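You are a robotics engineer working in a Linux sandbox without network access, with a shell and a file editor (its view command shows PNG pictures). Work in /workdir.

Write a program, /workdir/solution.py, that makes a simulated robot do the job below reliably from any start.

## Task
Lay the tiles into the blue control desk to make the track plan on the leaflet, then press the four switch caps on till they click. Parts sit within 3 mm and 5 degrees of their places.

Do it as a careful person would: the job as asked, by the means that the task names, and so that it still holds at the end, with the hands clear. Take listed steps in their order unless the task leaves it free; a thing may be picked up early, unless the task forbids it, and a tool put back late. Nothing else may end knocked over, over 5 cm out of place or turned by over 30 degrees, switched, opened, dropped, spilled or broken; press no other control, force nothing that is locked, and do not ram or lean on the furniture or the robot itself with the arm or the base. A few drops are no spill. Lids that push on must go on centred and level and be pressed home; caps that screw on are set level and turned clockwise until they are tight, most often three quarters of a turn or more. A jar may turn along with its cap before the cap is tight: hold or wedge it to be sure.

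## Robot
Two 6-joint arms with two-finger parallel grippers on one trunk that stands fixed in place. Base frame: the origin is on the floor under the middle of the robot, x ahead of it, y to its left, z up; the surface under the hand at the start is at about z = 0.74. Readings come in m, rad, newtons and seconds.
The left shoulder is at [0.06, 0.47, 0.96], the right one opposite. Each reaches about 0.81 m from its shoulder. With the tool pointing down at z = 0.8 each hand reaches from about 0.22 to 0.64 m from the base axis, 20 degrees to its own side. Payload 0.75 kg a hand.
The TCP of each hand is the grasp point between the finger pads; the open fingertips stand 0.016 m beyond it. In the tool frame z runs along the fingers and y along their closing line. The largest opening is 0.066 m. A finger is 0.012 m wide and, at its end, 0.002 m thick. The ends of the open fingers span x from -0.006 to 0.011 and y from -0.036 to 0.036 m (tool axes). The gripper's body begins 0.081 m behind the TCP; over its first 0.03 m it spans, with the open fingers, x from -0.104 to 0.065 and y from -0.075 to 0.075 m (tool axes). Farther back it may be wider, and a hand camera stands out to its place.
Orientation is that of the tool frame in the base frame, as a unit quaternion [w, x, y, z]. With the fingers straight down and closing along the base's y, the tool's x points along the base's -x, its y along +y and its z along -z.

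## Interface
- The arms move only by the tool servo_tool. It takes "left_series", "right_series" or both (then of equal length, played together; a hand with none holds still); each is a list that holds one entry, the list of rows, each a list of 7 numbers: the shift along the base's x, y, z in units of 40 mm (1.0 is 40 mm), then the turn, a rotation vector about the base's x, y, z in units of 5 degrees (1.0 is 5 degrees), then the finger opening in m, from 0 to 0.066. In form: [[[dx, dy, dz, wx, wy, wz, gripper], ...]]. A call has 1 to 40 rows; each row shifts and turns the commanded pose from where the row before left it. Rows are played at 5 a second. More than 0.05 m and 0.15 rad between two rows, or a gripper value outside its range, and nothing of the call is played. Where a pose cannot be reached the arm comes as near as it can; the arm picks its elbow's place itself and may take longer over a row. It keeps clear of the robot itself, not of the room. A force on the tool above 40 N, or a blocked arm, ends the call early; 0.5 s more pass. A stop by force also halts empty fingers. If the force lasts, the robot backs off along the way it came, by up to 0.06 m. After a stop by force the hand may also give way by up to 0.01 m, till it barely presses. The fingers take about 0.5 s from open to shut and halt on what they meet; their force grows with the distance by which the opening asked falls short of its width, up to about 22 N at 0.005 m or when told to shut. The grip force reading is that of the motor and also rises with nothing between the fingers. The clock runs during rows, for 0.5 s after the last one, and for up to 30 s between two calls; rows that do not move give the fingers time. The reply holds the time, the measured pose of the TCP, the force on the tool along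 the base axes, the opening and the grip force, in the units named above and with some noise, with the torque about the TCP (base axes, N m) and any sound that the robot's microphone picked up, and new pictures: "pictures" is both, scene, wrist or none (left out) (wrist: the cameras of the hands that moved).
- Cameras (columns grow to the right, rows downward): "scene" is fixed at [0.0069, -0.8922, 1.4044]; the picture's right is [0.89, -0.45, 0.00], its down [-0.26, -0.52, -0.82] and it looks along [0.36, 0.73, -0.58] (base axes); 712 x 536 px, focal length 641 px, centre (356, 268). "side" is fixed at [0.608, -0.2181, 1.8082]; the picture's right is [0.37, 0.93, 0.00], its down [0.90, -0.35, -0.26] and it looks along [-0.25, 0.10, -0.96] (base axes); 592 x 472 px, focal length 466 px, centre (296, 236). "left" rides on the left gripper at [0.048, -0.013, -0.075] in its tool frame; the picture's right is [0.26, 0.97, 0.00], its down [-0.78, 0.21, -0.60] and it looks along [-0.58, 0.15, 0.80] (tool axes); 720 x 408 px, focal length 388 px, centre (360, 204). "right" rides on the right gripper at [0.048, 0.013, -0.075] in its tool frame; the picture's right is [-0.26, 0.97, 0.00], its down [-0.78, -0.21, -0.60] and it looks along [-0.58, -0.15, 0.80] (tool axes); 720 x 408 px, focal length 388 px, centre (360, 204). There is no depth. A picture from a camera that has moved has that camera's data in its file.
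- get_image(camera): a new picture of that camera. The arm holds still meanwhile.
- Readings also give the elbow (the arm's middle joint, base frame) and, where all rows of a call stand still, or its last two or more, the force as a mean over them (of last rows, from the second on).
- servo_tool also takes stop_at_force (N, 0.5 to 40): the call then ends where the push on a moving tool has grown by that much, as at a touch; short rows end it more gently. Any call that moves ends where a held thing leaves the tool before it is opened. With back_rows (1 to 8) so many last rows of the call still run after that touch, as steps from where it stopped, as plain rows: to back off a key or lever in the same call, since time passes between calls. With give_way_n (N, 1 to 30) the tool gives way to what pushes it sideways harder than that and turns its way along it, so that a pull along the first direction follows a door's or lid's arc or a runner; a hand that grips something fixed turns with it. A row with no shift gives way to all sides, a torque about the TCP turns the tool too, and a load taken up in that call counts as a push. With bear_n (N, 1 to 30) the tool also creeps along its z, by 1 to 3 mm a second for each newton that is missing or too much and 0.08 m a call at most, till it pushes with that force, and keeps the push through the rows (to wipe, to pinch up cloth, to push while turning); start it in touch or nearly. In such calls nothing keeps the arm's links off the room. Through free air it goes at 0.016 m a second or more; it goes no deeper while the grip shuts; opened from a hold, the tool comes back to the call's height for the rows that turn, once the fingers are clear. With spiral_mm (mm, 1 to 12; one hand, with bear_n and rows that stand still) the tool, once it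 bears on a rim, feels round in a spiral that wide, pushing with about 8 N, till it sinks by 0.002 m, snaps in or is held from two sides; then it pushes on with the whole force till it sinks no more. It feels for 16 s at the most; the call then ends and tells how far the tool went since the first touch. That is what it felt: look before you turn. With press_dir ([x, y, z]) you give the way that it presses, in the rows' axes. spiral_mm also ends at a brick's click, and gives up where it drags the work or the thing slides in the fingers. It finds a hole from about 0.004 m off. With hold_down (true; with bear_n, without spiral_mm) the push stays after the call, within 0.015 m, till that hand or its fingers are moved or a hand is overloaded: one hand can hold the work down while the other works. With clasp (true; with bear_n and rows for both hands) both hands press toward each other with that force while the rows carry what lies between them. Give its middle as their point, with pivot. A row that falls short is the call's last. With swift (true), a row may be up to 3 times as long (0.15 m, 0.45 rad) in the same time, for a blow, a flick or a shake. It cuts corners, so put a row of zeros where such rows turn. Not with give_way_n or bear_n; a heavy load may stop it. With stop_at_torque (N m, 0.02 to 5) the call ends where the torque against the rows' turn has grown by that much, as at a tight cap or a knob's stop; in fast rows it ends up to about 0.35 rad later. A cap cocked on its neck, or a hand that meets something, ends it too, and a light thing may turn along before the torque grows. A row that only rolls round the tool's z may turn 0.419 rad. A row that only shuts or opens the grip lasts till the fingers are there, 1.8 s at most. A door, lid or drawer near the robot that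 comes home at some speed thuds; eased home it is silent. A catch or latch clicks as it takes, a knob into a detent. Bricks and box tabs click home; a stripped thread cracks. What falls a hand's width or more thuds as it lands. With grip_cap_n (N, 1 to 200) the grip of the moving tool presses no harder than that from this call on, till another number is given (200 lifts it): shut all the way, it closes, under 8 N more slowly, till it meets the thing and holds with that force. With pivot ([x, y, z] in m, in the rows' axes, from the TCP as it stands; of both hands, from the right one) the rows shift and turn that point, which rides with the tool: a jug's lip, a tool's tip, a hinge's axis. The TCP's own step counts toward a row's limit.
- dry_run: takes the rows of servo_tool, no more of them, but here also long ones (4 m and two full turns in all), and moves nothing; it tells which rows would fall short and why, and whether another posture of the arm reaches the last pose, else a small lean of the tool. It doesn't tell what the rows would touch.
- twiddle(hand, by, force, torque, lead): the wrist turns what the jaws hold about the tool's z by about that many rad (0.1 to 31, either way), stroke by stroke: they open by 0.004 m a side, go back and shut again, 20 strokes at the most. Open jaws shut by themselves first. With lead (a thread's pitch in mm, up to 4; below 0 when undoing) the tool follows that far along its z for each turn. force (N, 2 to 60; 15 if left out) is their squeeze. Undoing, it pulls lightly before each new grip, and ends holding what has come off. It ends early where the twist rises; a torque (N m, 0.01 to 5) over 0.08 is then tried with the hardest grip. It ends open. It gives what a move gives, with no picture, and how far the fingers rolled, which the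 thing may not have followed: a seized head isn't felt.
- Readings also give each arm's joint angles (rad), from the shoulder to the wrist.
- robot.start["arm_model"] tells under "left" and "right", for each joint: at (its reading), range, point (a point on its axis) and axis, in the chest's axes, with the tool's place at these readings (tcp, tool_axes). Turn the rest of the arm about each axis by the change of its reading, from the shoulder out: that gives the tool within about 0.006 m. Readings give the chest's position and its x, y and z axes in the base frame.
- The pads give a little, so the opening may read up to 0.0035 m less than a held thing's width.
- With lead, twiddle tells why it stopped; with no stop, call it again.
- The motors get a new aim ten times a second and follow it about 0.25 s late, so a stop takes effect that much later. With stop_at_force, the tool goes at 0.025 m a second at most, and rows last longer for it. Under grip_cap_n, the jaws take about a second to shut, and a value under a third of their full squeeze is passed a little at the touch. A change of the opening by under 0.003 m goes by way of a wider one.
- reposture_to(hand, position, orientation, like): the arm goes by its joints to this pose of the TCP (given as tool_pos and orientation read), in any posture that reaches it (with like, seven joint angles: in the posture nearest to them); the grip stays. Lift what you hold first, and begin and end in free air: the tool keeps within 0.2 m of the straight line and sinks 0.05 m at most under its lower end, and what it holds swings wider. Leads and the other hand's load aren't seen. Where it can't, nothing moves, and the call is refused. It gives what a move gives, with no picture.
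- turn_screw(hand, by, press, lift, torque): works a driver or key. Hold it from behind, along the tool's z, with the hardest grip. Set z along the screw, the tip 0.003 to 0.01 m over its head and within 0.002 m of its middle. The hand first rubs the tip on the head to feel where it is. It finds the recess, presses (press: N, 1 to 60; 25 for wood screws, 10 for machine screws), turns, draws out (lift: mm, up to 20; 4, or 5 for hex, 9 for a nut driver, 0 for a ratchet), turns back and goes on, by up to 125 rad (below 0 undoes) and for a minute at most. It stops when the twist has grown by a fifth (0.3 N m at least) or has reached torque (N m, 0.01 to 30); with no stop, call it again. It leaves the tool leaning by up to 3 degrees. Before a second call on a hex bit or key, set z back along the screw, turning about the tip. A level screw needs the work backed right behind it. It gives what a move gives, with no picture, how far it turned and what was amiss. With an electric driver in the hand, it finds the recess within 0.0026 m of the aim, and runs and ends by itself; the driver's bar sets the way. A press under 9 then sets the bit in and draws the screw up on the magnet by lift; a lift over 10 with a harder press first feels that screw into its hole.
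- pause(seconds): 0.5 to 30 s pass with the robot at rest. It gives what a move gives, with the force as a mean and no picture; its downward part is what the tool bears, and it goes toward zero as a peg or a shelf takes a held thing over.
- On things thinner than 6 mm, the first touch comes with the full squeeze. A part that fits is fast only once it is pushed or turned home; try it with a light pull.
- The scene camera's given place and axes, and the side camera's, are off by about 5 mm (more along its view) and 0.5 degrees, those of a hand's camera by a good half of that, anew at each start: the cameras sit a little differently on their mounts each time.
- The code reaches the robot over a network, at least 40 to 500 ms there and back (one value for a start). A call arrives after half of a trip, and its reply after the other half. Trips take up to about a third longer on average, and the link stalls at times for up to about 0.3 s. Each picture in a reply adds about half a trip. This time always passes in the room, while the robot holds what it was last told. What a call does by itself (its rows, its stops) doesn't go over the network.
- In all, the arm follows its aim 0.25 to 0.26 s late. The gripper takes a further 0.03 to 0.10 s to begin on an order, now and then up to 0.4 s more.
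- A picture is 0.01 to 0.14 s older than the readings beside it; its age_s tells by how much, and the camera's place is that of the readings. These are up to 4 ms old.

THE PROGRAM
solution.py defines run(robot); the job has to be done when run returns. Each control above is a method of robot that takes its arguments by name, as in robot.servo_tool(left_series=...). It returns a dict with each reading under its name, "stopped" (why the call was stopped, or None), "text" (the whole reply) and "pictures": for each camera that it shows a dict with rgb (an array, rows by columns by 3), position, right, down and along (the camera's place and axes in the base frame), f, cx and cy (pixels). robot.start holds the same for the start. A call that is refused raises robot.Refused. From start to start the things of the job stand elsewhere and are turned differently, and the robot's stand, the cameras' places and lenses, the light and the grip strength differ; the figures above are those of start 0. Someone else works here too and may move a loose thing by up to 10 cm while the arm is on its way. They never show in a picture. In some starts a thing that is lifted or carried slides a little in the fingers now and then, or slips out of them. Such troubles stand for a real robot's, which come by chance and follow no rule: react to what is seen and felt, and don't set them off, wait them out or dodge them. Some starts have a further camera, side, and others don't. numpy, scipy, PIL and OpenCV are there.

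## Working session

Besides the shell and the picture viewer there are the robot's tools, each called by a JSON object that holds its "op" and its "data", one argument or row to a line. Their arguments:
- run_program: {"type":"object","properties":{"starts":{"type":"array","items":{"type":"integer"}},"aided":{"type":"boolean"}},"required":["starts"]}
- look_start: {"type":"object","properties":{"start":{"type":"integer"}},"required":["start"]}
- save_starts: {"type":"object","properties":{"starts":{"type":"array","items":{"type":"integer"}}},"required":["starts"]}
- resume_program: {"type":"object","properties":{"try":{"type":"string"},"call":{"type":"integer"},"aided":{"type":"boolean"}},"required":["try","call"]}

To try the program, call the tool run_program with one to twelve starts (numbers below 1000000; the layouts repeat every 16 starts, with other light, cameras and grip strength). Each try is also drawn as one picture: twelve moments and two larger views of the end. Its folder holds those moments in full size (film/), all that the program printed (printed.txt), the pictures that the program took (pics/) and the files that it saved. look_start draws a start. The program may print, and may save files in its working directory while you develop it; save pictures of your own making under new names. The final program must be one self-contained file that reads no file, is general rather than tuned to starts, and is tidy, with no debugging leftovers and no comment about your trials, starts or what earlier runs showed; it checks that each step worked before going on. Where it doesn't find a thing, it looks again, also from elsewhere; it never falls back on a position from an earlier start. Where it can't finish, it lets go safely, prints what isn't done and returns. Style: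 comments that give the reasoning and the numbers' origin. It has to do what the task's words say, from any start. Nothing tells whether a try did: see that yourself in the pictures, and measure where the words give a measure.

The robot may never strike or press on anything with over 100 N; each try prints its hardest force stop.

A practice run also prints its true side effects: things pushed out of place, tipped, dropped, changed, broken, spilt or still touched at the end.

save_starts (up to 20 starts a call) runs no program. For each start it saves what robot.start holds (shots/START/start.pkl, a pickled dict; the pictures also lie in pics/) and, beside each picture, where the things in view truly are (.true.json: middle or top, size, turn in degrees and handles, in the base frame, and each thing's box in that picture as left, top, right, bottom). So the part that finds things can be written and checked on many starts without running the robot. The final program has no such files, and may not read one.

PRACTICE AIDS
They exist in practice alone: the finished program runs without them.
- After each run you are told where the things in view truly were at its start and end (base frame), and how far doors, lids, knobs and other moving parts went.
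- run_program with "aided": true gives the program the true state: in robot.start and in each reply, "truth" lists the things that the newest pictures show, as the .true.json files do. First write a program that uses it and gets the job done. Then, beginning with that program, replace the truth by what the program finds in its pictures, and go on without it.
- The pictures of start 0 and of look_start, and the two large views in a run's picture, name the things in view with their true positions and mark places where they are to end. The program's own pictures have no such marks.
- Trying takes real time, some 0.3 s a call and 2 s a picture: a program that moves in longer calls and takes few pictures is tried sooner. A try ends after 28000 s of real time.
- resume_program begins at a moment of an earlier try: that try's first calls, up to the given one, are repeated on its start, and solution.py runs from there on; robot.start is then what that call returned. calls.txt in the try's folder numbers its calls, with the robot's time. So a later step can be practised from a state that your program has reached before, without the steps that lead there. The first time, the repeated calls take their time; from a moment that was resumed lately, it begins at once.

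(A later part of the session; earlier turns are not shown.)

```bash
cd /workdir && cat src/40_calib.py src/50_room.py src/60_arm.py
```

```text
# ---------------------------------------------------------------- calibration

class Calibration:
    """The joint offsets and camera mounts of both arms and the desk's pose, by least squares.

    The unknowns are, for each hand, six offsets and six numbers for its camera's mount,
    and then the desk's x, y, z and yaw.
    """

    # Spreads after the task's figures: 2 to 6 degrees at the hand, some mm at its camera.
    ARM_SPREAD = np.r_[0.02, 0.02, 0.02, 0.05, 0.03, 0.06, 3 * MM, 3 * MM, 5 * MM, np.full(3, 0.35 * DEG)]
    DESK_SPREAD = np.array([50 * MM, 50 * MM, 1 * MM, 10 * DEG])
    WOBBLE = spread_of(0.3, 0.3, 0.12, 0.12)    # what this model leaves unexplained of a camera's pose

    def __init__(self, start, chains):
        self.chains = chains
        self.values = np.zeros(28)
        self.expected = np.zeros(28)
        self.sightings = []
        self.given_mounts = {
            hand: invert(chain.forward(chain.angles(start["arm_model"][hand]["at"])))
            @ View(start["pictures"][hand]).camera for hand, chain in chains.items()}

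    @staticmethod
    def slots(hand):
        first = 12 * HANDS.index(hand)
        return slice(first, first + 6), slice(first + 6, first + 12)

    def offsets(self, hand):
        return self.values[self.slots(hand)[0]]

    def mount(self, hand):
        return self.given_mounts[hand] @ from_vector(self.values[self.slots(hand)[1]])

    def tool(self, hand, q):
        """Where the tool truly is when the joints read q."""
        return self.chains[hand].forward(q + self.offsets(hand))

    @property
    def desk(self):
        return level_pose(*self.values[24:])

    def expect_desk(self, pose):
        self.values[24:] = self.expected[24:] = pose[0, 3], pose[1, 3], DESK_TOP, yaw_of(pose)

    def add(self, view, fit, of_desk):
        """Take in a fit of the desk, or else of the fingers."""
        carry = adjoint(invert(fit.pose)) * self.WOBBLE
        info = fit.info @ np.linalg.inv(np.eye(6) + carry @ carry.T @ fit.info)
        self.sightings.append((view.hand, view.q if of_desk else None, invert(fit.pose), info))
        for _ in range(8):
            if self.improve() < 0.5 * MM:
                break

    def improve(self):
        prior = 1 / np.r_[self.ARM_SPREAD, self.ARM_SPREAD, self.DESK_SPREAD] ** 2
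        normal, gradient = np.diag(prior), prior * (self.values - self.expected)
        desk, mounts = self.desk, {hand: self.mount(hand) for hand in HANDS}
        for hand, q, seen, info in self.sightings:
            offset_slots, mount_slots = self.slots(hand)
            jacobian = np.zeros((6, 28))
            camera = mounts[hand]               # in the frame of what was seen
            if q is not None:
                tool, points, axes = self.chains[hand].links(q + self.offsets(hand))
                camera = invert(desk) @ tool @ camera
                jacobian[:, offset_slots] = -adjoint(invert(desk)) @ np.c_[np.cross(points, axes), axes].T
                jacobian[:3, 24:27], jacobian[5, 27] = desk[:3, :3].T, 1
            jacobian[:, mount_slots] = -adjoint(camera)
            miss = to_vector(seen @ invert(camera))
            weighted = jacobian.T @ info / math.sqrt(1 + miss @ info @ miss / 25)
            normal += weighted @ jacobian
            gradient += weighted @ miss
        change = np.linalg.solve(normal, gradient)
        self.values -= change
        return abs(change).max()


# ---------------------------------------------------------------- what the hands must keep clear of

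FAR = 9.0
LEAFLET = (0.42, 0.297)         # an A3 sheet, which covers its easel
EASEL_LEAN = 30 * DEG
# What stands round the desk, in the desk's frame, triangulated from the two fixed cameras.
OTHER_EASEL = level_pose(0.625, 0.154, TABLE_Z - DESK_TOP)
FURNITURE = np.array([[(-FAR, 0.355, -FAR), (FAR, FAR, FAR)],           # the wall
                      [(-FAR, 0.273, 0.254), (-0.008, FAR, FAR)],       # the window and its sill
                      [(-FAR, -0.15, -FAR), (-0.40, 0.06, 0.035)],      # a pile of shirts
                      [(0.505, -0.09, -FAR), (FAR, 0.005, 0.035)]])     # a model turntable
PLATFORM = np.array([(-FAR, -FAR, -FAR), (0.165, FAR, 0.875)])          # under the arms; base frame

# Balls that enclose the hand, as the other hand's camera shows it: x, y, z in the tool's
# frame and the radius.
BODY_BALLS = np.array([(-94, 11, -113, 17), (-94, -11, -113, 17), (-66, 0, -124, 24),   # the plate on its back
                       (8, 63, -82, 17), (8, -63, -82, 17), (-10, 63, -82, 17), (-10, -63, -82, 17),
                       (-3, 32, -85, 30), (-3, -32, -85, 30),                           # the fingers' rail
                       (53, 13, -79, 14), (53, -13, -79, 14),                           # the camera
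                       (0, 0, -150, 38), (0, 0, -200, 38),                              # motor and wrist
                       (0, 42, -48, 25), (0, -42, -48, 25)]) * MM                       # the knuckles
HAND_BALLS = np.vstack([BODY_BALLS, np.array([(2, 35, -10, 13), (2, -35, -10, 13)]) * MM])


def box_distance(points, low, high):
    beyond = np.maximum(np.maximum(low - points, points - high), 0)
    return np.sqrt(np.einsum("...i,...i", beyond, beyond))


def part_distance(part, points):
    half = half_of(part.kind)
    return box_distance(apply(invert(part.pose), points), (-half, -half, -height_of(part.kind)), (half, half, 0))


def easel_distance(foot, width, points):
    """An easel is a wedge behind its board; its pose lies in the middle of the board's foot."""
    local = apply(invert(foot), points)
    return np.maximum(box_distance(local, (-width / 2, 0, -FAR), (width / 2, FAR, 0.27)),
                      local @ (0, -math.cos(EASEL_LEAN), math.sin(EASEL_LEAN)))


def carried(tools, points):
    """Where points of the tool's frame lie, for one or many poses of the tool."""
    return points @ np.swapaxes(tools[..., :3, :3], -1, -2) + tools[..., None, :3, 3]


class Room:
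    """The desk is loose; the furniture is placed by where the desk stood at first."""

    def __init__(self):
        self.desk = self.anchor = None
        # The leaflet stands somewhere behind the desk: till it is seen, it is taken as wider and nearer.
        self.easel, self.easel_width = level_pose(0, 0.11, TABLE_Z - DESK_TOP), 0.7

    def furniture_distance(self, points):
        local = apply(invert(self.anchor), points)
        return np.min([easel_distance(self.easel, self.easel_width, local),
                       easel_distance(OTHER_EASEL, LEAFLET[0], local), box_distance(points, *PLATFORM)]
                      + [box_distance(local, *piece) for piece in FURNITURE], axis=0)

    def desk_distance(self, points):
        return box_distance(apply(invert(self.desk), points), np.r_[-DESK_HALF, -FAR], np.r_[DESK_HALF, 0])

    def clearance(self, tools):
        return (self.furniture_distance(carried(tools, HAND_BALLS[:, :3])) - HAND_BALLS[:, 3]).min(-1)

    def in_sight(self, eye, points):
        """Which points neither the furniture nor the desk hides from the eye."""
        rays = points + np.linspace(0, 0.8, 12)[:, None, None] ** 2 * (eye - points)
        return (np.minimum(self.furniture_distance(rays) - 5 * MM, self.desk_distance(rays)) > 0).all(0)

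    def find_leaflet(self, views):
        """Set the easel where paper borders on wood: first along its foot, then at its sides."""
        outline = polygon_edges(box(-LEAFLET[0] / 2, LEAFLET[0] / 2, 0, LEAFLET[1]), 0, np.zeros(4), step=8 * MM)
        board = from_vector([0, 0, 2 * MM, 90 * DEG - EASEL_LEAN, 0, 0])

        def best(edges, poses):
            scores, inward = 0, np.cross(UP, edges[:, 3:6]) * 2 * MM
            sides = [carried(self.anchor @ poses @ board, edges[:, :3] + way) for way in (inward, -inward)]
            for view in views:
                inside, outside = (view.pixels_of(side) for side in sides)
                contrast = (sample(view.rgb, inside) - sample(view.rgb, outside)) @ (-0.5, 0, 1)
                scores += (np.clip(contrast, 0, 30) * view.shows(inside) * view.shows(outside)).sum(1)
            return poses[scores.argmax()]

        foot = best(outline[outline[:, 1] == 0], np.array([
            level_pose(0, y * MM, TABLE_Z - DESK_TOP, yaw * DEG)
            for y in np.arange(95, 200, 1.5) for yaw in np.arange(-8, 8, 0.4)]))
        self.easel = best(outline[(outline[:, 1] > 0) & (outline[:, 1] < LEAFLET[1] / 2)],
                          np.array([foot @ level_pose(x * MM, 0, 0) for x in range(-130, 130)]))
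        self.easel_width = LEAFLET[0]
        note("leaflet", show(self.easel))  # DEV


# ---------------------------------------------------------------- moving an arm

DOWN = np.diag([-1.0, 1.0, -1.0])
WIDE_OPEN = 0.066
CRUISE_Z = DESK_TOP + 82 * MM       # a carried tile then passes 25 mm over the desk's pins and caps
# Friction holds each joint till its aim is this far off, to either side: found by
# reversing the joints in small steps.
PLAY = np.array([2.5, 16, 7, 3, 4, 2]) / 1000
STIFFNESS = np.array([60, 135, 135, 30, 60, 15])        # N m a radian, from the force readings
TOUCH = 2.5                         # N; the load as it is felt scatters by 0.7 N


class Halted(Exception):
    """A call ended before its last row."""


def tool_rotation(yaw, tilt):
    """Fingers down, then tilted about their closing line; above 0 the camera looks more steeply."""
    return rot_z(yaw) @ rot_y(tilt) @ DOWN


def at_cruise(tools):
    raised = tools.copy()
    raised[..., 2, 3] = np.maximum(raised[..., 2, 3], CRUISE_Z)
    return raised


class Arm:
    """One arm.  Its poses are true ones, by the calibration; its angles are as the joints read.

    The robot takes steps from its last aim, and the joints trail that aim by a sag, which
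    changes slowly with the posture, and by a slack, which changes sides when a joint reverses.
    """

    def __init__(self, robot, hand, calibration, room):
        self.robot, self.hand, self.calibration, self.room = robot, hand, calibration, room
        self.chain = calibration.chains[hand]
        self.sag, self.slack = np.zeros(6), np.zeros(6)
        self.read(robot.start)
        self.aim = self.q
        self.opening = min(self.width, WIDE_OPEN)
        self.clicks = 0

    def read(self, reply):
        self.q = self.chain.angles(reply[self.hand + "_joint angles"])
        # The tool's pose is told more finely than the joints' angles are.
        rotation = Rotation.from_quat(np.roll(reply[self.hand + "_orientation"], -1)).as_matrix()
        fine = self.chain.inverse(make_pose(rotation, reply[self.hand + "_tool_pos"]))
        if abs(fine - self.q).max() < 0.02:
            self.q = fine
        self.width = reply[self.hand + "_gripper_width"]
        # Force and torque are the motors' torques, referred to the wrist: this undoes that.
        _, pivots, axes = self.chain.links(self.q)
        moments = np.cross(pivots[3] - pivots, reply[self.hand + "_wrist_force"]) + reply[self.hand + "_wrist_torque"]
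        # What the motors need to turn their joints forward in free air; the shoulder's grows with its reach.
        friction = np.array([0.15, 0.75 + 0.95 * max(self.q[1], 0), 0.95, 0.09, 0.25, 0.03])
        self.surplus = -(moments * axes).sum(1) - friction

    def set_slack(self, reckoned):
        """The torques tell the slack, but for the first and last joint, whose friction is lost in the noise."""
        felt = np.clip(PLAY + self.surplus / STIFFNESS, -PLAY, PLAY)
        self.slack = np.r_[reckoned[0], felt[1:5], reckoned[5]]

    @property
    def tool(self):
        return self.calibration.tool(self.hand, self.q)

    def holds(self, kind):
        """The pads give, so the opening reads up to 3.5 mm less than the part's width; askew, it reads more."""
        return 2 * half_of(kind) - 5 * MM < self.width < 2.4 * half_of(kind)

    def angles_for(self, tools):
        return self.chain.inverse(tools) - self.calibration.offsets(self.hand)

    def strain(self, tools):
        """0 for easy poses, more near the limits of the arm or the room, infinite beyond them."""
        q = self.angles_for(tools)
        margins = np.array([
            (q[..., 2] - self.chain.crank - 0.33) / 0.25,       # a straight elbow loses a freedom,
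            (q[..., 4] - 0.25) / 0.25,                          # and so does a straight wrist
            (np.minimum(q - self.chain.low, self.chain.high - q).min(-1) - 0.08) / 0.15,
            np.zeros(q.shape[:-1])])
        within = (margins >= 0).all(0)
        margins[3, within] = (self.room.clearance(tools[within]) - 4 * MM) / (22 * MM)
        return np.where(margins < 0, np.inf, 2 * np.maximum(1 - margins, 0) ** 2).sum(0)

    def send(self, steps, **options):
        """Play rows of shifts and turns."""
        rows = [[*(step[:3] / 0.04).tolist(), *(step[3:] / (5 * DEG)).tolist(), float(self.opening)] for step in steps]
        try:
            reply = self.robot.servo_tool(**{self.hand + "_series": [rows]}, **options)
        except self.robot.Refused as refusal:
            raise self.halted(refusal) from refusal
        self.read(reply)
        self.clicks += ("snap" in reply["text"]) - ("pop" in reply["text"])     # a cap pops as it comes off
        if reply["stopped"] or "out of reach" in reply["text"]:
            raise self.halted(reply["stopped"] or "a pose was out of reach")
        return reply

    def halted(self, reason):
        """Some rows were not played, so the aim is reckoned from where the joints stand."""
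        self.set_slack(np.zeros(6))
        self.aim = self.q + self.sag + self.slack
        return Halted(reason)

    def steps_through(self, aims):
        poses = np.array([self.chain.forward(q) for q in aims])
        turns = poses[1:, :3, :3] @ np.swapaxes(poses[:-1, :3, :3], 1, 2)
        return np.c_[np.diff(poses[:, :3, 3], axis=0), Rotation.from_matrix(turns).as_rotvec()]

    def play(self, aims):
        """Play one row for each of these joint aims."""
        steps = self.steps_through(np.vstack([self.aim, aims]))
        for first in range(0, len(steps), 40):
            self.send(steps[first:first + 40])
        self.aim = aims[-1]
        self.set_slack(self.slack)

    def follow(self, path, pace=1.0):
        """Go through a list of joint angles that ends in free air, easing in and out."""
        slacks = [self.slack]
        for change in np.diff(np.vstack([self.q, path]), axis=0):
            slacks.append(np.where(abs(change) > 0.0004, np.sign(change) * PLAY, slacks[-1]))
        aims = np.vstack([self.aim, path + self.sag + slacks[1:]])
        # A row may be 0.05 m or 0.15 rad long.
        steps = self.steps_through(aims)
        lengths = np.maximum(np.linalg.norm(steps[:, :3], axis=1) / 0.04, np.linalg.norm(steps[:, 3:], axis=1) / 0.12)
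        marks = np.r_[0, np.cumsum(lengths + 1e-6)] / pace
        speeds = np.r_[0.5, np.ones(max(0, math.ceil(marks[-1] - 1))), 0.5]
        self.play(np.array([np.interp(np.cumsum(speeds) / speeds.sum() * marks[-1], marks, a) for a in aims.T]).T)
        self.set_slack(slacks[-1])
        self.sag = self.aim - self.q - self.slack

    def line(self, start, goal):
        """Joint angles along the straight way between two poses near each other."""
        change = to_vector(invert(start) @ goal)
        count = math.ceil(np.linalg.norm(change[:3]) / (15 * MM) + 1e-6)
        return self.angles_for(np.array([start @ from_vector(change * (i + 1) / count) for i in range(count)]))

    def move(self, goal):
        self.follow(self.line(self.tool, goal), pace=0.4)

    def rise(self, height):
        self.move(shifted(self.tool, UP * height))

    def go_directly(self, goal):
        self.follow(np.linspace(self.q, self.angles_for(goal), 30)[1:])

    def swing(self, first, last, pull, lift):
        """A way between two postures that keeps its height, drawn in and raised in its middle."""
        heights = [self.calibration.tool(self.hand, q)[2, 3] for q in (first, last)]
        path = []
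        for share in np.linspace(0, 1, math.ceil(abs(last - first).max() / 0.06) + 2)[1:]:
            bump = min(1.0, 1.5 * math.sin(math.pi * share))
            q = first + (last - first) * share + np.array([0, 0, 1, 0, 0, 0]) * pull * bump
            for _ in range(3):
                position = self.calibration.tool(self.hand, q)[:3, 3]
                too_high = position[2] - np.interp(share, (0, 1), heights) - lift * bump
                q[1] += too_high / max(0.15, math.hypot(*(position - self.chain.shoulder)[:2]))
            path.append(q)

    def travel(self, goal):
        """Up to cruising height, across by the plainest way that clears the furniture, and down."""
        up, down = self.line(self.tool, at_cruise(self.tool)), self.line(at_cruise(goal), goal)
        best_room, best = -math.inf, None
        for lift, pull in itertools.product((0, 0.05, 0.1), (0, 0.2, -0.2, 0.45, -0.45, 0.7)):
            across = self.swing(up[-1], self.angles_for(at_cruise(goal)), pull, lift)
            if pull and across[:, 2].min() < self.chain.crank + 0.33:
                continue
            tools = np.array([self.calibration.tool(self.hand, q) for q in across])
            room = min(20 * MM, self.room.clearance(tools).min())
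            if room > best_room + 2 * MM:
                best_room, best = room, across
            if best_room >= 18 * MM:
                break
        note("travel", self.hand, goal[:3, 3] * 1000, "room %.0f" % (best_room * 1000))  # DEV
        self.follow(np.vstack([up, best, down]))
        note("  arrived", show(invert(goal) @ self.tool))  # DEV

    def slope(self, height):
        """The shift to a place that much higher, from which the arm comes down most exactly.

        On a plumb way down the elbow would all but stand, and stick.  Coming a little from
        outside, it keeps turning like the shoulder.
        """
        way = self.levers(-UP * self.chain.hand) @ (0, 1, 1, 0, 0, 0)
        outward = rot_z(self.q[0])[:, 0]
        return height * (UP + outward * np.clip(way @ outward / way[2], 0, 0.2))

    def levers(self, point):
        """How a point of the tool's frame moves with each joint."""
        return self.chain.jacobian(self.q + self.calibration.offsets(self.hand), point)[:3]

    def nudge(self, point, target):
        """Bring a point of the tool's frame to a target a few mm away, as exactly as the arm can.

        The robot follows small turns only roughly, so this uses a pure shift: the one which,
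        once each joint's play is taken up, moves the point as far as is wanted.
        """
        # Part of any miss to the side is chance, and needs no making up for.
        wanted = (target - apply(self.tool, point)) * (0.8, 0.8, 1)
        to_joints = np.linalg.inv(self.chain.jacobian(self.q, np.zeros(3)))[:, :3]
        to_point = self.levers(point)
        shift = wanted.copy()
        for _ in range(300):
            pushed = self.slack + to_joints @ shift
            slack = np.clip(pushed, -PLAY, PLAY)
            shift += 0.3 * (wanted - to_point @ (pushed - 0.1 * self.slack - 0.9 * slack))
            shift = np.clip(shift, -20 * MM, 20 * MM)
        count = max(2, math.ceil(np.linalg.norm(shift) / (4 * MM)))
        self.send([np.r_[shift / count, 0, 0, 0]] * count)
        self.aim = self.chain.inverse(shifted(self.chain.forward(self.aim), shift))
        self.set_slack(slack)
        note("  nudge", wanted * 1000, "shift", shift * 1000, "left", (target - apply(self.tool, point)) * 1000, "slack", self.slack * 1000, "load %.1f" % self.load(point))  # DEV

    def load(self, point):
        """How hard the tool bears down with this point, as shoulder and elbow feel it."""
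        return max(self.surplus[1:3] / np.maximum(-self.levers(point)[2, 1:3], 0.25))

    def height_over(self, point, target):
        return (apply(self.tool, point) - target)[2]

    def lower(self, point, target, plumb, step):
        """Lower a point of the tool's frame to a target; tell how far over it the point halts.

        The way slopes but for its last stretch, which is plumb.  It ends where a touch is
        felt; a step that is blocked adds some 1.2 N for each mm.
        """
        height = self.height_over(point, target)
        for _ in range(math.ceil(1.5 * height / step) + 3):
            if height < 1.2 * MM or self.load(point) > TOUCH:
                break
            aim = height - height / math.ceil(height / step)
            self.nudge(point, target + UP * min(aim, plumb) + self.slope(max(aim - plumb, 0)))
            height = self.height_over(point, target)
        return height

    def press(self, point, force):
        """Bear down with a point of the tool's frame, with so many newtons.

        Each joint is given its share: a mere downward shift of the aim would also push
        outward, with two thirds of that force.
        """
        levers = -self.levers(point)[2]
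        missing = (force - max(self.load(point), 0)) * levers
        missing[1:3] = force * levers[1:3] - self.surplus[1:3]
        self.play(self.aim + np.array([[0.5], [1]]) * missing / STIFFNESS)

    def relax(self):
        """Stay here, but bear on nothing."""
        self.play(np.linspace(self.aim, self.q + self.sag + self.slack, 3)[1:])

    def rub(self, point, radius):
        """Circle twice and come back, with the wrist alone, so that the arm's push stays as it is."""
        shares = np.linspace(0, 1, 17)[1:, None]
        spiral = radius * (0.6 + 0.4 * shares) * np.c_[np.cos(shares * 4 * math.pi), np.sin(shares * 4 * math.pi)]
        offsets = np.zeros((len(spiral) + 1, 6))
        offsets[:-1, 3:5] = spiral @ np.linalg.inv(self.levers(point)[:2, 3:5]).T
        self.play(self.aim + offsets)

    def set_fingers(self, opening):
        self.opening = opening
        self.send([np.zeros(6)] * 2)

    def look(self):
        reply = self.send([np.zeros(6)], pictures="wrist")
        view = View(reply["pictures"][self.hand], self.hand, self.q, self.width)
        self.place_view(view)
        return view

    def place_view(self, view):
        """Give a view its calibrated pose and leave the fingers out of it."""
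        mount = self.calibration.mount(self.hand)
        view.camera = self.calibration.tool(self.hand, view.q) @ mount
        view.uncover()
        for side in (1, -1):
            view.cover(apply(invert(mount), finger_outline(side, view.opening)), 4)
```

```bash
cd /workdir && cat src/70_scene.py
```

```text
# ---------------------------------------------------------------- knowing where things are

class Stuck(Exception):
    """The job cannot go on."""


GAZE = np.array([-0.46, 0.0, 0.89])     # in the tool's frame: from the camera out between the fingertips
TABLE_GRID = np.array([(x, y, TABLE_Z + TILE_HEIGHT - DESK_TOP)     # in the desk's frame
                       for x in np.arange(-0.5, 0.56, 0.02) for y in np.arange(-0.24, 0.33, 0.02)])


def gazing_at(target, distance, yaw, tilt):
    """The tool's pose whose camera has the target between the fingers, about that far off."""
    rotation = tool_rotation(yaw, tilt)
    return make_pose(rotation, target - rotation @ GAZE * (distance - 0.09))


def shows_well(view, camera, points):
    """At which points a whole tile would show, near and steeply enough, from this camera pose."""
    room = cv2.distanceTransform(view.clear, cv2.DIST_L2, 3)
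    seen, rays = apply(invert(camera), points), camera[:3, 3] - points
    distance = np.linalg.norm(rays, axis=1)
    return ((sample(room, view.project(seen)[None])[0] * seen[:, 2] / view.focal > 1.5 * TILE_HALF)
            & (distance < 0.42) & (rays[:, 2] > 0.7 * distance))


def corners_of(kind):
    """Points just outside a part's top."""
    return np.c_[square(half_of(kind) + 2 * MM), np.zeros(4)]


def unhidden(view, edges, pose, parts):
    """Those edges of a thing at this pose that none of the parts hides."""
    for part in parts:
        edges = edges[~behind(view.camera[:3, 3], apply(pose, edges[:, :3]), part.pose @ level_pose(0, 0, -1.5 * MM),
                              half_of(part.kind) + 2 * MM, height_of(part.kind))]
    return edges


class Scene:
    """The arms, the desk and the parts, as the hand cameras have seen them."""

    def __init__(self, robot):
        self.calibration = Calibration(robot.start, {hand: Chain(robot.start, hand) for hand in HANDS})
        self.room = Room()
        self.arms = [Arm(robot, hand, self.calibration, self.room) for hand in reversed(HANDS)]
        self.active = None
        self.loose = []         # parts with their poses in the base frame
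        self.fitted = []        # parts with their poses in the desk's frame
        self.open_views = {}    # for each arm a view with its fingers wide open

    @property
    def desk(self):
        return self.room.desk

    @property
    def clicks(self):
        return sum(arm.clicks for arm in self.arms)

    def undone(self):
        return [goal for goal in GOALS if goal not in self.fitted]

    def lacks(self, kind):
        """Whether fewer loose parts of this kind are known than are still needed."""
        return sum(part.kind == kind for part in self.loose) < sum(goal.kind == kind for goal in self.undone())

    def all_parts(self):
        return self.loose + [Part(part.kind, self.desk @ part.pose) for part in self.fitted]

    @staticmethod
    def parking(arm):
        """High before the arm's own shoulder and a little outward, beyond the other arm's reach."""
        turn = rot_z(math.copysign(15 * DEG, arm.chain.shoulder[1]))
        return make_pose(turn @ DOWN, arm.chain.shoulder + turn @ (0.26, 0, 0.05))

    def use(self, arm):
        """Only one arm is over the table at a time."""
        if self.active not in (None, arm):
            self.active.travel(self.parking(self.active))
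        self.active = arm

    def look_from(self, arm, tool):
        self.use(arm)
        with contextlib.suppress(Halted):
            arm.travel(tool)
        return arm.look()

    def calibrate(self):
        for arm in self.arms:
            arm.opening = WIDE_OPEN
            arm.go_directly(self.parking(arm))
            self.sight_fingers(arm, arm.look())
        self.discover_desk()
        views = []
        for arm in sorted(self.arms, key=lambda arm: arm is not self.active):
            views += self.calibrate_arm(arm)
            side = -np.sign(arm.chain.shoulder[1])
            tools = self.gazes(arm, apply(self.desk, (side * LEAFLET[0] / 2, 0.17, 0)))
            if len(tools):
                views.append(self.look_from(arm, tools[abs(arm.angles_for(tools)[:, [3, 5]]).sum(1).argmin()]))
        for view in views:
            next(arm for arm in self.arms if arm.hand == view.hand).place_view(view)
        self.room.find_leaflet(views)
        for view in views:
            self.notice(view)

    def gazes(self, arm, target):
        """Poses for looking at a target that are safe for an arm which is some centimetres off."""
        tools = np.array([gazing_at(target, distance, yaw * DEG, tilt * DEG) for distance in (0.24, 0.3, 0.36)
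                          for yaw in range(0, 360, 20) for tilt in range(-20, 51, 10)])
        return tools[(arm.strain(tools) < 0.3) & (self.room.clearance(tools) > 0.04) & (tools[:, 2, 3] > CRUISE_Z)]

    def sight_fingers(self, arm, view):
        view.uncover()
        fit = search_fit(view, finger_edges(view.opening), invert(self.calibration.mount(arm.hand)),
                         spread_of(3, 3, 0.3, 0.3), radii=(20, 10, 4, 2))
        note("fingers", arm.hand, "%.2f" % fit.quality)  # DEV
        if fit.quality > 0.75:
            self.calibration.add(view, fit, of_desk=False)
            self.open_views[arm] = view
        arm.place_view(view)

    def discover_desk(self):
        """Look down on the table from the height at which the hands start, till the desk shows."""
        right, left = self.arms
        for arm, x, y in ((right, 0.35, -0.12), (right, 0.35, -0.3), (right, 0.3, -0.02), (right, 0.3, -0.5),
                          (left, 0.35, 0.05), (left, 0.35, 0.25)):
            if self.active not in (None, arm):
                self.active.go_directly(self.parking(self.active))
            self.active = arm
            arm.go_directly(make_pose(tool_rotation(0, 5 * DEG), (x, y, TABLE_Z + 0.29)))
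            view = arm.look()
            fit = self.match_desk(view, find_desk(view, (0.15, 0.75, y - 0.35, y + 0.35), np.arange(0, 180, 4) * DEG))
            note("discover", "%.2f %.2f" % (fit.quality, fit.visible), to_vector(view.camera @ fit.pose))  # DEV
            if fit.quality > 0.85 and fit.visible > 0.5:
                self.calibration.expect_desk(view.camera @ fit.pose)
                self.calibrate_by(view, fit)
                return
        raise Stuck("the control desk was not found")

    def calibrate_by(self, view, fit):
        self.calibration.add(view, fit, of_desk=True)
        self.room.desk = self.room.anchor = self.calibration.desk

    def fit_desk(self, view, guess, spread, held=None, tries=4):
        """Fit what shows of the desk, and of the prints that lie in it, near this pose."""
        edges = np.vstack([DESK_EDGES] + [moved_edges(part.pose, PRINT_EDGES[part.kind])
                                          for part in self.fitted if is_tile(part.kind)])
        parts = [Part(part.kind, guess @ part.pose) for part in self.fitted] + self.loose + ([held] if held else [])
        return search_fit(view, unhidden(view, edges, guess, parts), invert(view.camera) @ guess, spread, tries=tries)

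    def match_desk(self, view, rough, held=None):
        """The pockets also match one place along or half a turn round, so all these are tried."""
        fits = [self.fit_desk(view, rough @ level_pose(x * PITCH, y * PITCH, 0, yaw), spread_of(4, 12, 3, 2), held)
                for x, y in ((0, 0), (1, 0), (-1, 0), (0, 1), (0, -1)) for yaw in (0, math.pi)]
        return max(fits, key=lambda fit: fit.quality * min(fit.visible, 0.4))

    def seek_desk(self, view, held=None):
        """Fit the desk in a view of all of it, even if it isn't quite where it is expected."""
        fit = self.fit_desk(view, self.desk, spread_of(4, 4, 1, 1), held)
        if fit.quality < 0.8:
            x, y = self.desk[:2, 3]
            yaws = yaw_of(self.desk) + np.arange(-45, 46, 3) * DEG
            other = self.match_desk(view, find_desk(view, (x - 0.25, x + 0.25, y - 0.25, y + 0.25), yaws), held)
            return max(fit, other, key=lambda fit: fit.quality)
        return fit

    def calibrate_arm(self, arm):
        """Look at the desk from five postures that differ as much as they can."""
        tools, views = self.gazes(arm, self.desk[:3, 3]), []
        postures = arm.angles_for(tools) * (3, 2, 2, 1, 1.5, 0.7)
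        novelty, sightings = 100 + tools[:, 2, 3], 0
        for _ in range(min(10, len(tools))):
            choice = novelty.argmax()
            novelty = np.minimum(novelty, np.linalg.norm(postures - postures[choice], axis=1))
            view = self.look_from(arm, tools[choice])
            views.append(view)
            if sightings == 0 or arm not in self.open_views:
                self.sight_fingers(arm, view)
            fit = self.seek_desk(view)
            note("calib", arm.hand, "%.2f %.2f" % (fit.quality, fit.visible), show(invert(self.desk) @ view.camera @ fit.pose))  # DEV
            if fit.quality > 0.8 and abs(yaw_of(invert(self.desk) @ view.camera @ fit.pose)) < 20 * DEG:
                self.calibrate_by(view, fit)
                sightings += 1
            if sightings >= 5 and arm in self.open_views:
                note("values", self.calibration.values * 1000)  # DEV
                return views
        raise Stuck(f"the {arm.hand} hand's camera could not be calibrated")

    def track_desk(self, view, held=None):
        """Take the desk's pose from this very view, which cancels what the calibration misses.

        Tells whether the desk showed about where it had been.
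        """
        fit = self.fit_desk(view, self.desk, spread_of(3, 0.7, 0.25, 1), held, tries=12)
        note("  desk", "%.2f" % fit.quality, fit.count, show(invert(self.desk) @ view.camera @ fit.pose), "anchor", show(invert(self.room.anchor) @ view.camera @ fit.pose))  # DEV
        found = fit.quality > 0.65 and fit.count > 40
        if found:
            self.room.desk = view.camera @ fit.pose
        return found

    def survey_desk(self, arm, goals, held=None):
        """Give views of the whole desk, each from a new side that shows most of these goals.

        held is a part with its pose in the tool's frame.
        """
        tools = self.gazes(arm, self.desk[:3, 3])
        cameras, sample_view = tools @ self.calibration.mount(arm.hand), self.open_views[arm]
        eyes = cameras[:, :3, 3] - self.desk[:3, 3]
        costs = (np.linalg.norm(eyes[:, :2], axis=1) + np.linalg.norm(eyes, axis=1)
                 + 0.03 * abs(arm.angles_for(tools) - arm.q).sum(1))
        for _ in range(min(5, len(tools))):
            if not goals:
                return
            corners = np.vstack([apply(self.desk @ goal.pose, corners_of(goal.kind)) for goal in goals])
            shown = [sample_view.shows(sample_view.project(apply(invert(camera), corners))).mean() for camera in cameras]
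            choice = np.argmin(costs - 0.6 * np.array(shown))
            costs[np.linalg.norm(eyes - eyes[choice], axis=1) < 0.05] += 1
            view = self.look_from(arm, tools[choice])
            carried_part = held and Part(held.kind, arm.tool @ held.pose)
            fit = self.seek_desk(view, carried_part)
            note("  survey", "%.2f" % fit.quality, fit.count, show(invert(self.desk) @ view.camera @ fit.pose))  # DEV
            if fit.quality > 0.7:
                seen = view.camera @ fit.pose
                self.room.desk = level_pose(*seen[:2, 3], self.room.anchor[2, 3], yaw_of(seen))
                self.track_desk(view, carried_part)
                yield view

    def review_desk(self, goals):
        """See anew which of these goals are met.  What counts as fitted is given up after three misses."""
        self.active.opening = WIDE_OPEN
        open_goals, misses = list(goals), []
        for view in self.survey_desk(self.active, open_goals):
            for goal in list(open_goals):
                place = self.desk @ goal.pose
                if not view.shows(view.pixels_of(apply(place, corners_of(goal.kind)))).all():
                    continue
                pose = self.measure(view, goal.kind, place, spread_of(1, 0.15, 0.5, 1))
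                if pose is not None and lies_at(goal.kind, pose, place):
                    open_goals.remove(goal)
                    self.loose = [part for part in self.loose if apart(part.pose, pose) > 5 * MM or part.kind != goal.kind]
                    if goal not in self.fitted and is_tile(goal.kind):
                        self.fitted.append(goal)
                    elif goal not in self.fitted:
                        self.loose.append(Part(goal.kind, pose))        # only a click tells that a cap is home
                    continue
                misses.append(goal)
                note("AMISS", goal.kind, goal in self.fitted)  # DEV
                if misses.count(goal) == 3:
                    self.fitted.remove(goal)
                if goal not in self.fitted:
                    open_goals.remove(goal)

    def measure(self, view, kind, pose, spread):
        """The part's pose if it shows near this one."""
        clear, guess = view.clear.copy(), invert(view.camera) @ pose
        if is_tile(kind):
            self.cover_switches(view, pose)
            others = [part for part in self.all_parts() if np.linalg.norm((part.pose - pose)[:3, 3]) > 12 * MM]
            edges = unhidden(view, tile_outline(kind, invert(guess)[:3, 3]), pose, others)
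        else:
            # The disc is crisp where the glossy sides are not, but it tells little of the tilt.
            edges, spread = CAP_EDGES, np.minimum(spread, spread_of(FAR, FAR, 1.5, 0.1))
        fit = search_fit(view, edges, guess, spread, enough=0.9, tries=30)
        part = (name_tile if is_tile(kind) else name_cap)(view, view.camera @ fit.pose)
        view.clear = clear
        note("  measure", kind, "%.2f %.2f" % (fit.quality, fit.visible), part and part.kind, np.round(LAST[1:], 3).tolist(), show(invert(guess) @ fit.pose))  # DEV
        return part.pose if fit.quality > 0.62 and part and part.kind == kind else None

    def cover_switches(self, view, tile):
        """Leave out of the view the pins and caps that stand higher than this tile's top."""
        posts = [(pin, 3.5 * MM) for pin in PINS] + [(part.pose, CAP_RADIUS) for part in self.fitted
                                                     if not is_tile(part.kind)]
        for pose, radius in posts:
            top = self.desk @ pose
            if top[2, 3] > tile[2, 3]:
                points = [(x, y, z) for x, y in disc(radius) for z in (0, tile[2, 3] - top[2, 3])]
                seen = apply(invert(view.camera) @ top, points)
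                view.cover(seen[cv2.convexHull(np.float32(view.project(seen)), returnPoints=False)[:, 0]], 2)

    def notice(self, view):
        """Bring the list of loose parts up to date with what this view shows."""
        grid = apply(self.desk, TABLE_GRID)
        shown = grid[view.shows(view.pixels_of(grid)) & (np.linalg.norm(grid - view.camera[:3, 3], axis=1) < 0.45)]
        if len(shown) == 0:
            return
        (x0, y0, _), (x1, y1, _) = shown.min(0) - 0.03, shown.max(0) + 0.03
        found = []
        for part in itertools.chain(find_tiles(view, (x0, x1, y0, y1)), find_caps(view, (x0, x1, y0, y1))):
            if (self.room.in_sight(view.camera[:3, 3], part.pose[None, :3, 3])[0]
                    and self.room.desk_distance(part.pose[:3, 3] - UP) > 0
                    and all(apart(part.pose, other.pose) > half_of(other.kind) for other in found)):
                found.append(part)
        self.loose = [part for part in self.loose
                      if not shows_well(view, view.camera, part.pose[None, :3, 3])[0]
                      and all(apart(part.pose, other.pose) > 20 * MM for other in found)] + found
        note("notice", [(p.kind, (p.pose[:2, 3] * 1000).round().tolist()) for p in found], len(self.loose))  # DEV

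    def search(self, kinds, near=None, looks=16):
        """Look over the table, always where least has been seen, till parts of these kinds are known."""
        grid = apply(self.desk, TABLE_GRID)
        grid = grid[np.minimum(self.room.furniture_distance(grid), self.room.desk_distance(grid)) > CAP_RADIUS]
        centre, width = (self.desk, 0.35) if near is None else (near, 0.08)
        interest = 1 / (1 + (np.linalg.norm(grid[:, :2] - centre[:2, 3], axis=1) / width) ** 4)
        viewpoints = []
        for _ in range(looks):
            if not any(map(self.lacks, kinds)):
                return
            viewpoints = viewpoints or self.viewpoints(grid)
            gains = [interest[shown].sum() * (2 if arm is self.active else 1) for arm, _, shown in viewpoints]
            arm, tool, shown = viewpoints.pop(int(np.argmax(gains)))
            arm.opening = WIDE_OPEN
            self.notice(self.look_from(arm, tool))
            interest[shown] *= 0.02

    def find_missing(self, kind, near):
        """A part that is not where it was last seen may have been moved, or have fallen, even into its place."""
        if self.lacks(kind) and (near is None or self.room.desk_distance(near[:3, 3] - UP) < PITCH):
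            self.review_desk([goal for goal in self.undone() if goal.kind == kind])
        self.search([kind], near)

    def viewpoints(self, grid):
        """Easy poses for looking at the table, each with the points of the grid that it shows."""
        random = np.random.default_rng(len(self.calibration.sightings))
        tools = np.array([gazing_at(target, random.uniform(0.26, 0.36), random.uniform(-math.pi, math.pi),
                                    random.uniform(0, 35) * DEG) for target in random.choice(grid, 1000)])
        viewpoints = []
        for arm in self.arms:
            for tool in tools[(arm.strain(tools) < 0.1) & (tools[:, 2, 3] > CRUISE_Z)][:200]:
                camera = tool @ self.calibration.mount(arm.hand)
                shown = np.flatnonzero(shows_well(self.open_views[arm], camera, grid))
                viewpoints.append((arm, tool, shown[self.room.in_sight(camera[:3, 3], grid[shown])]))
        return viewpoints
```

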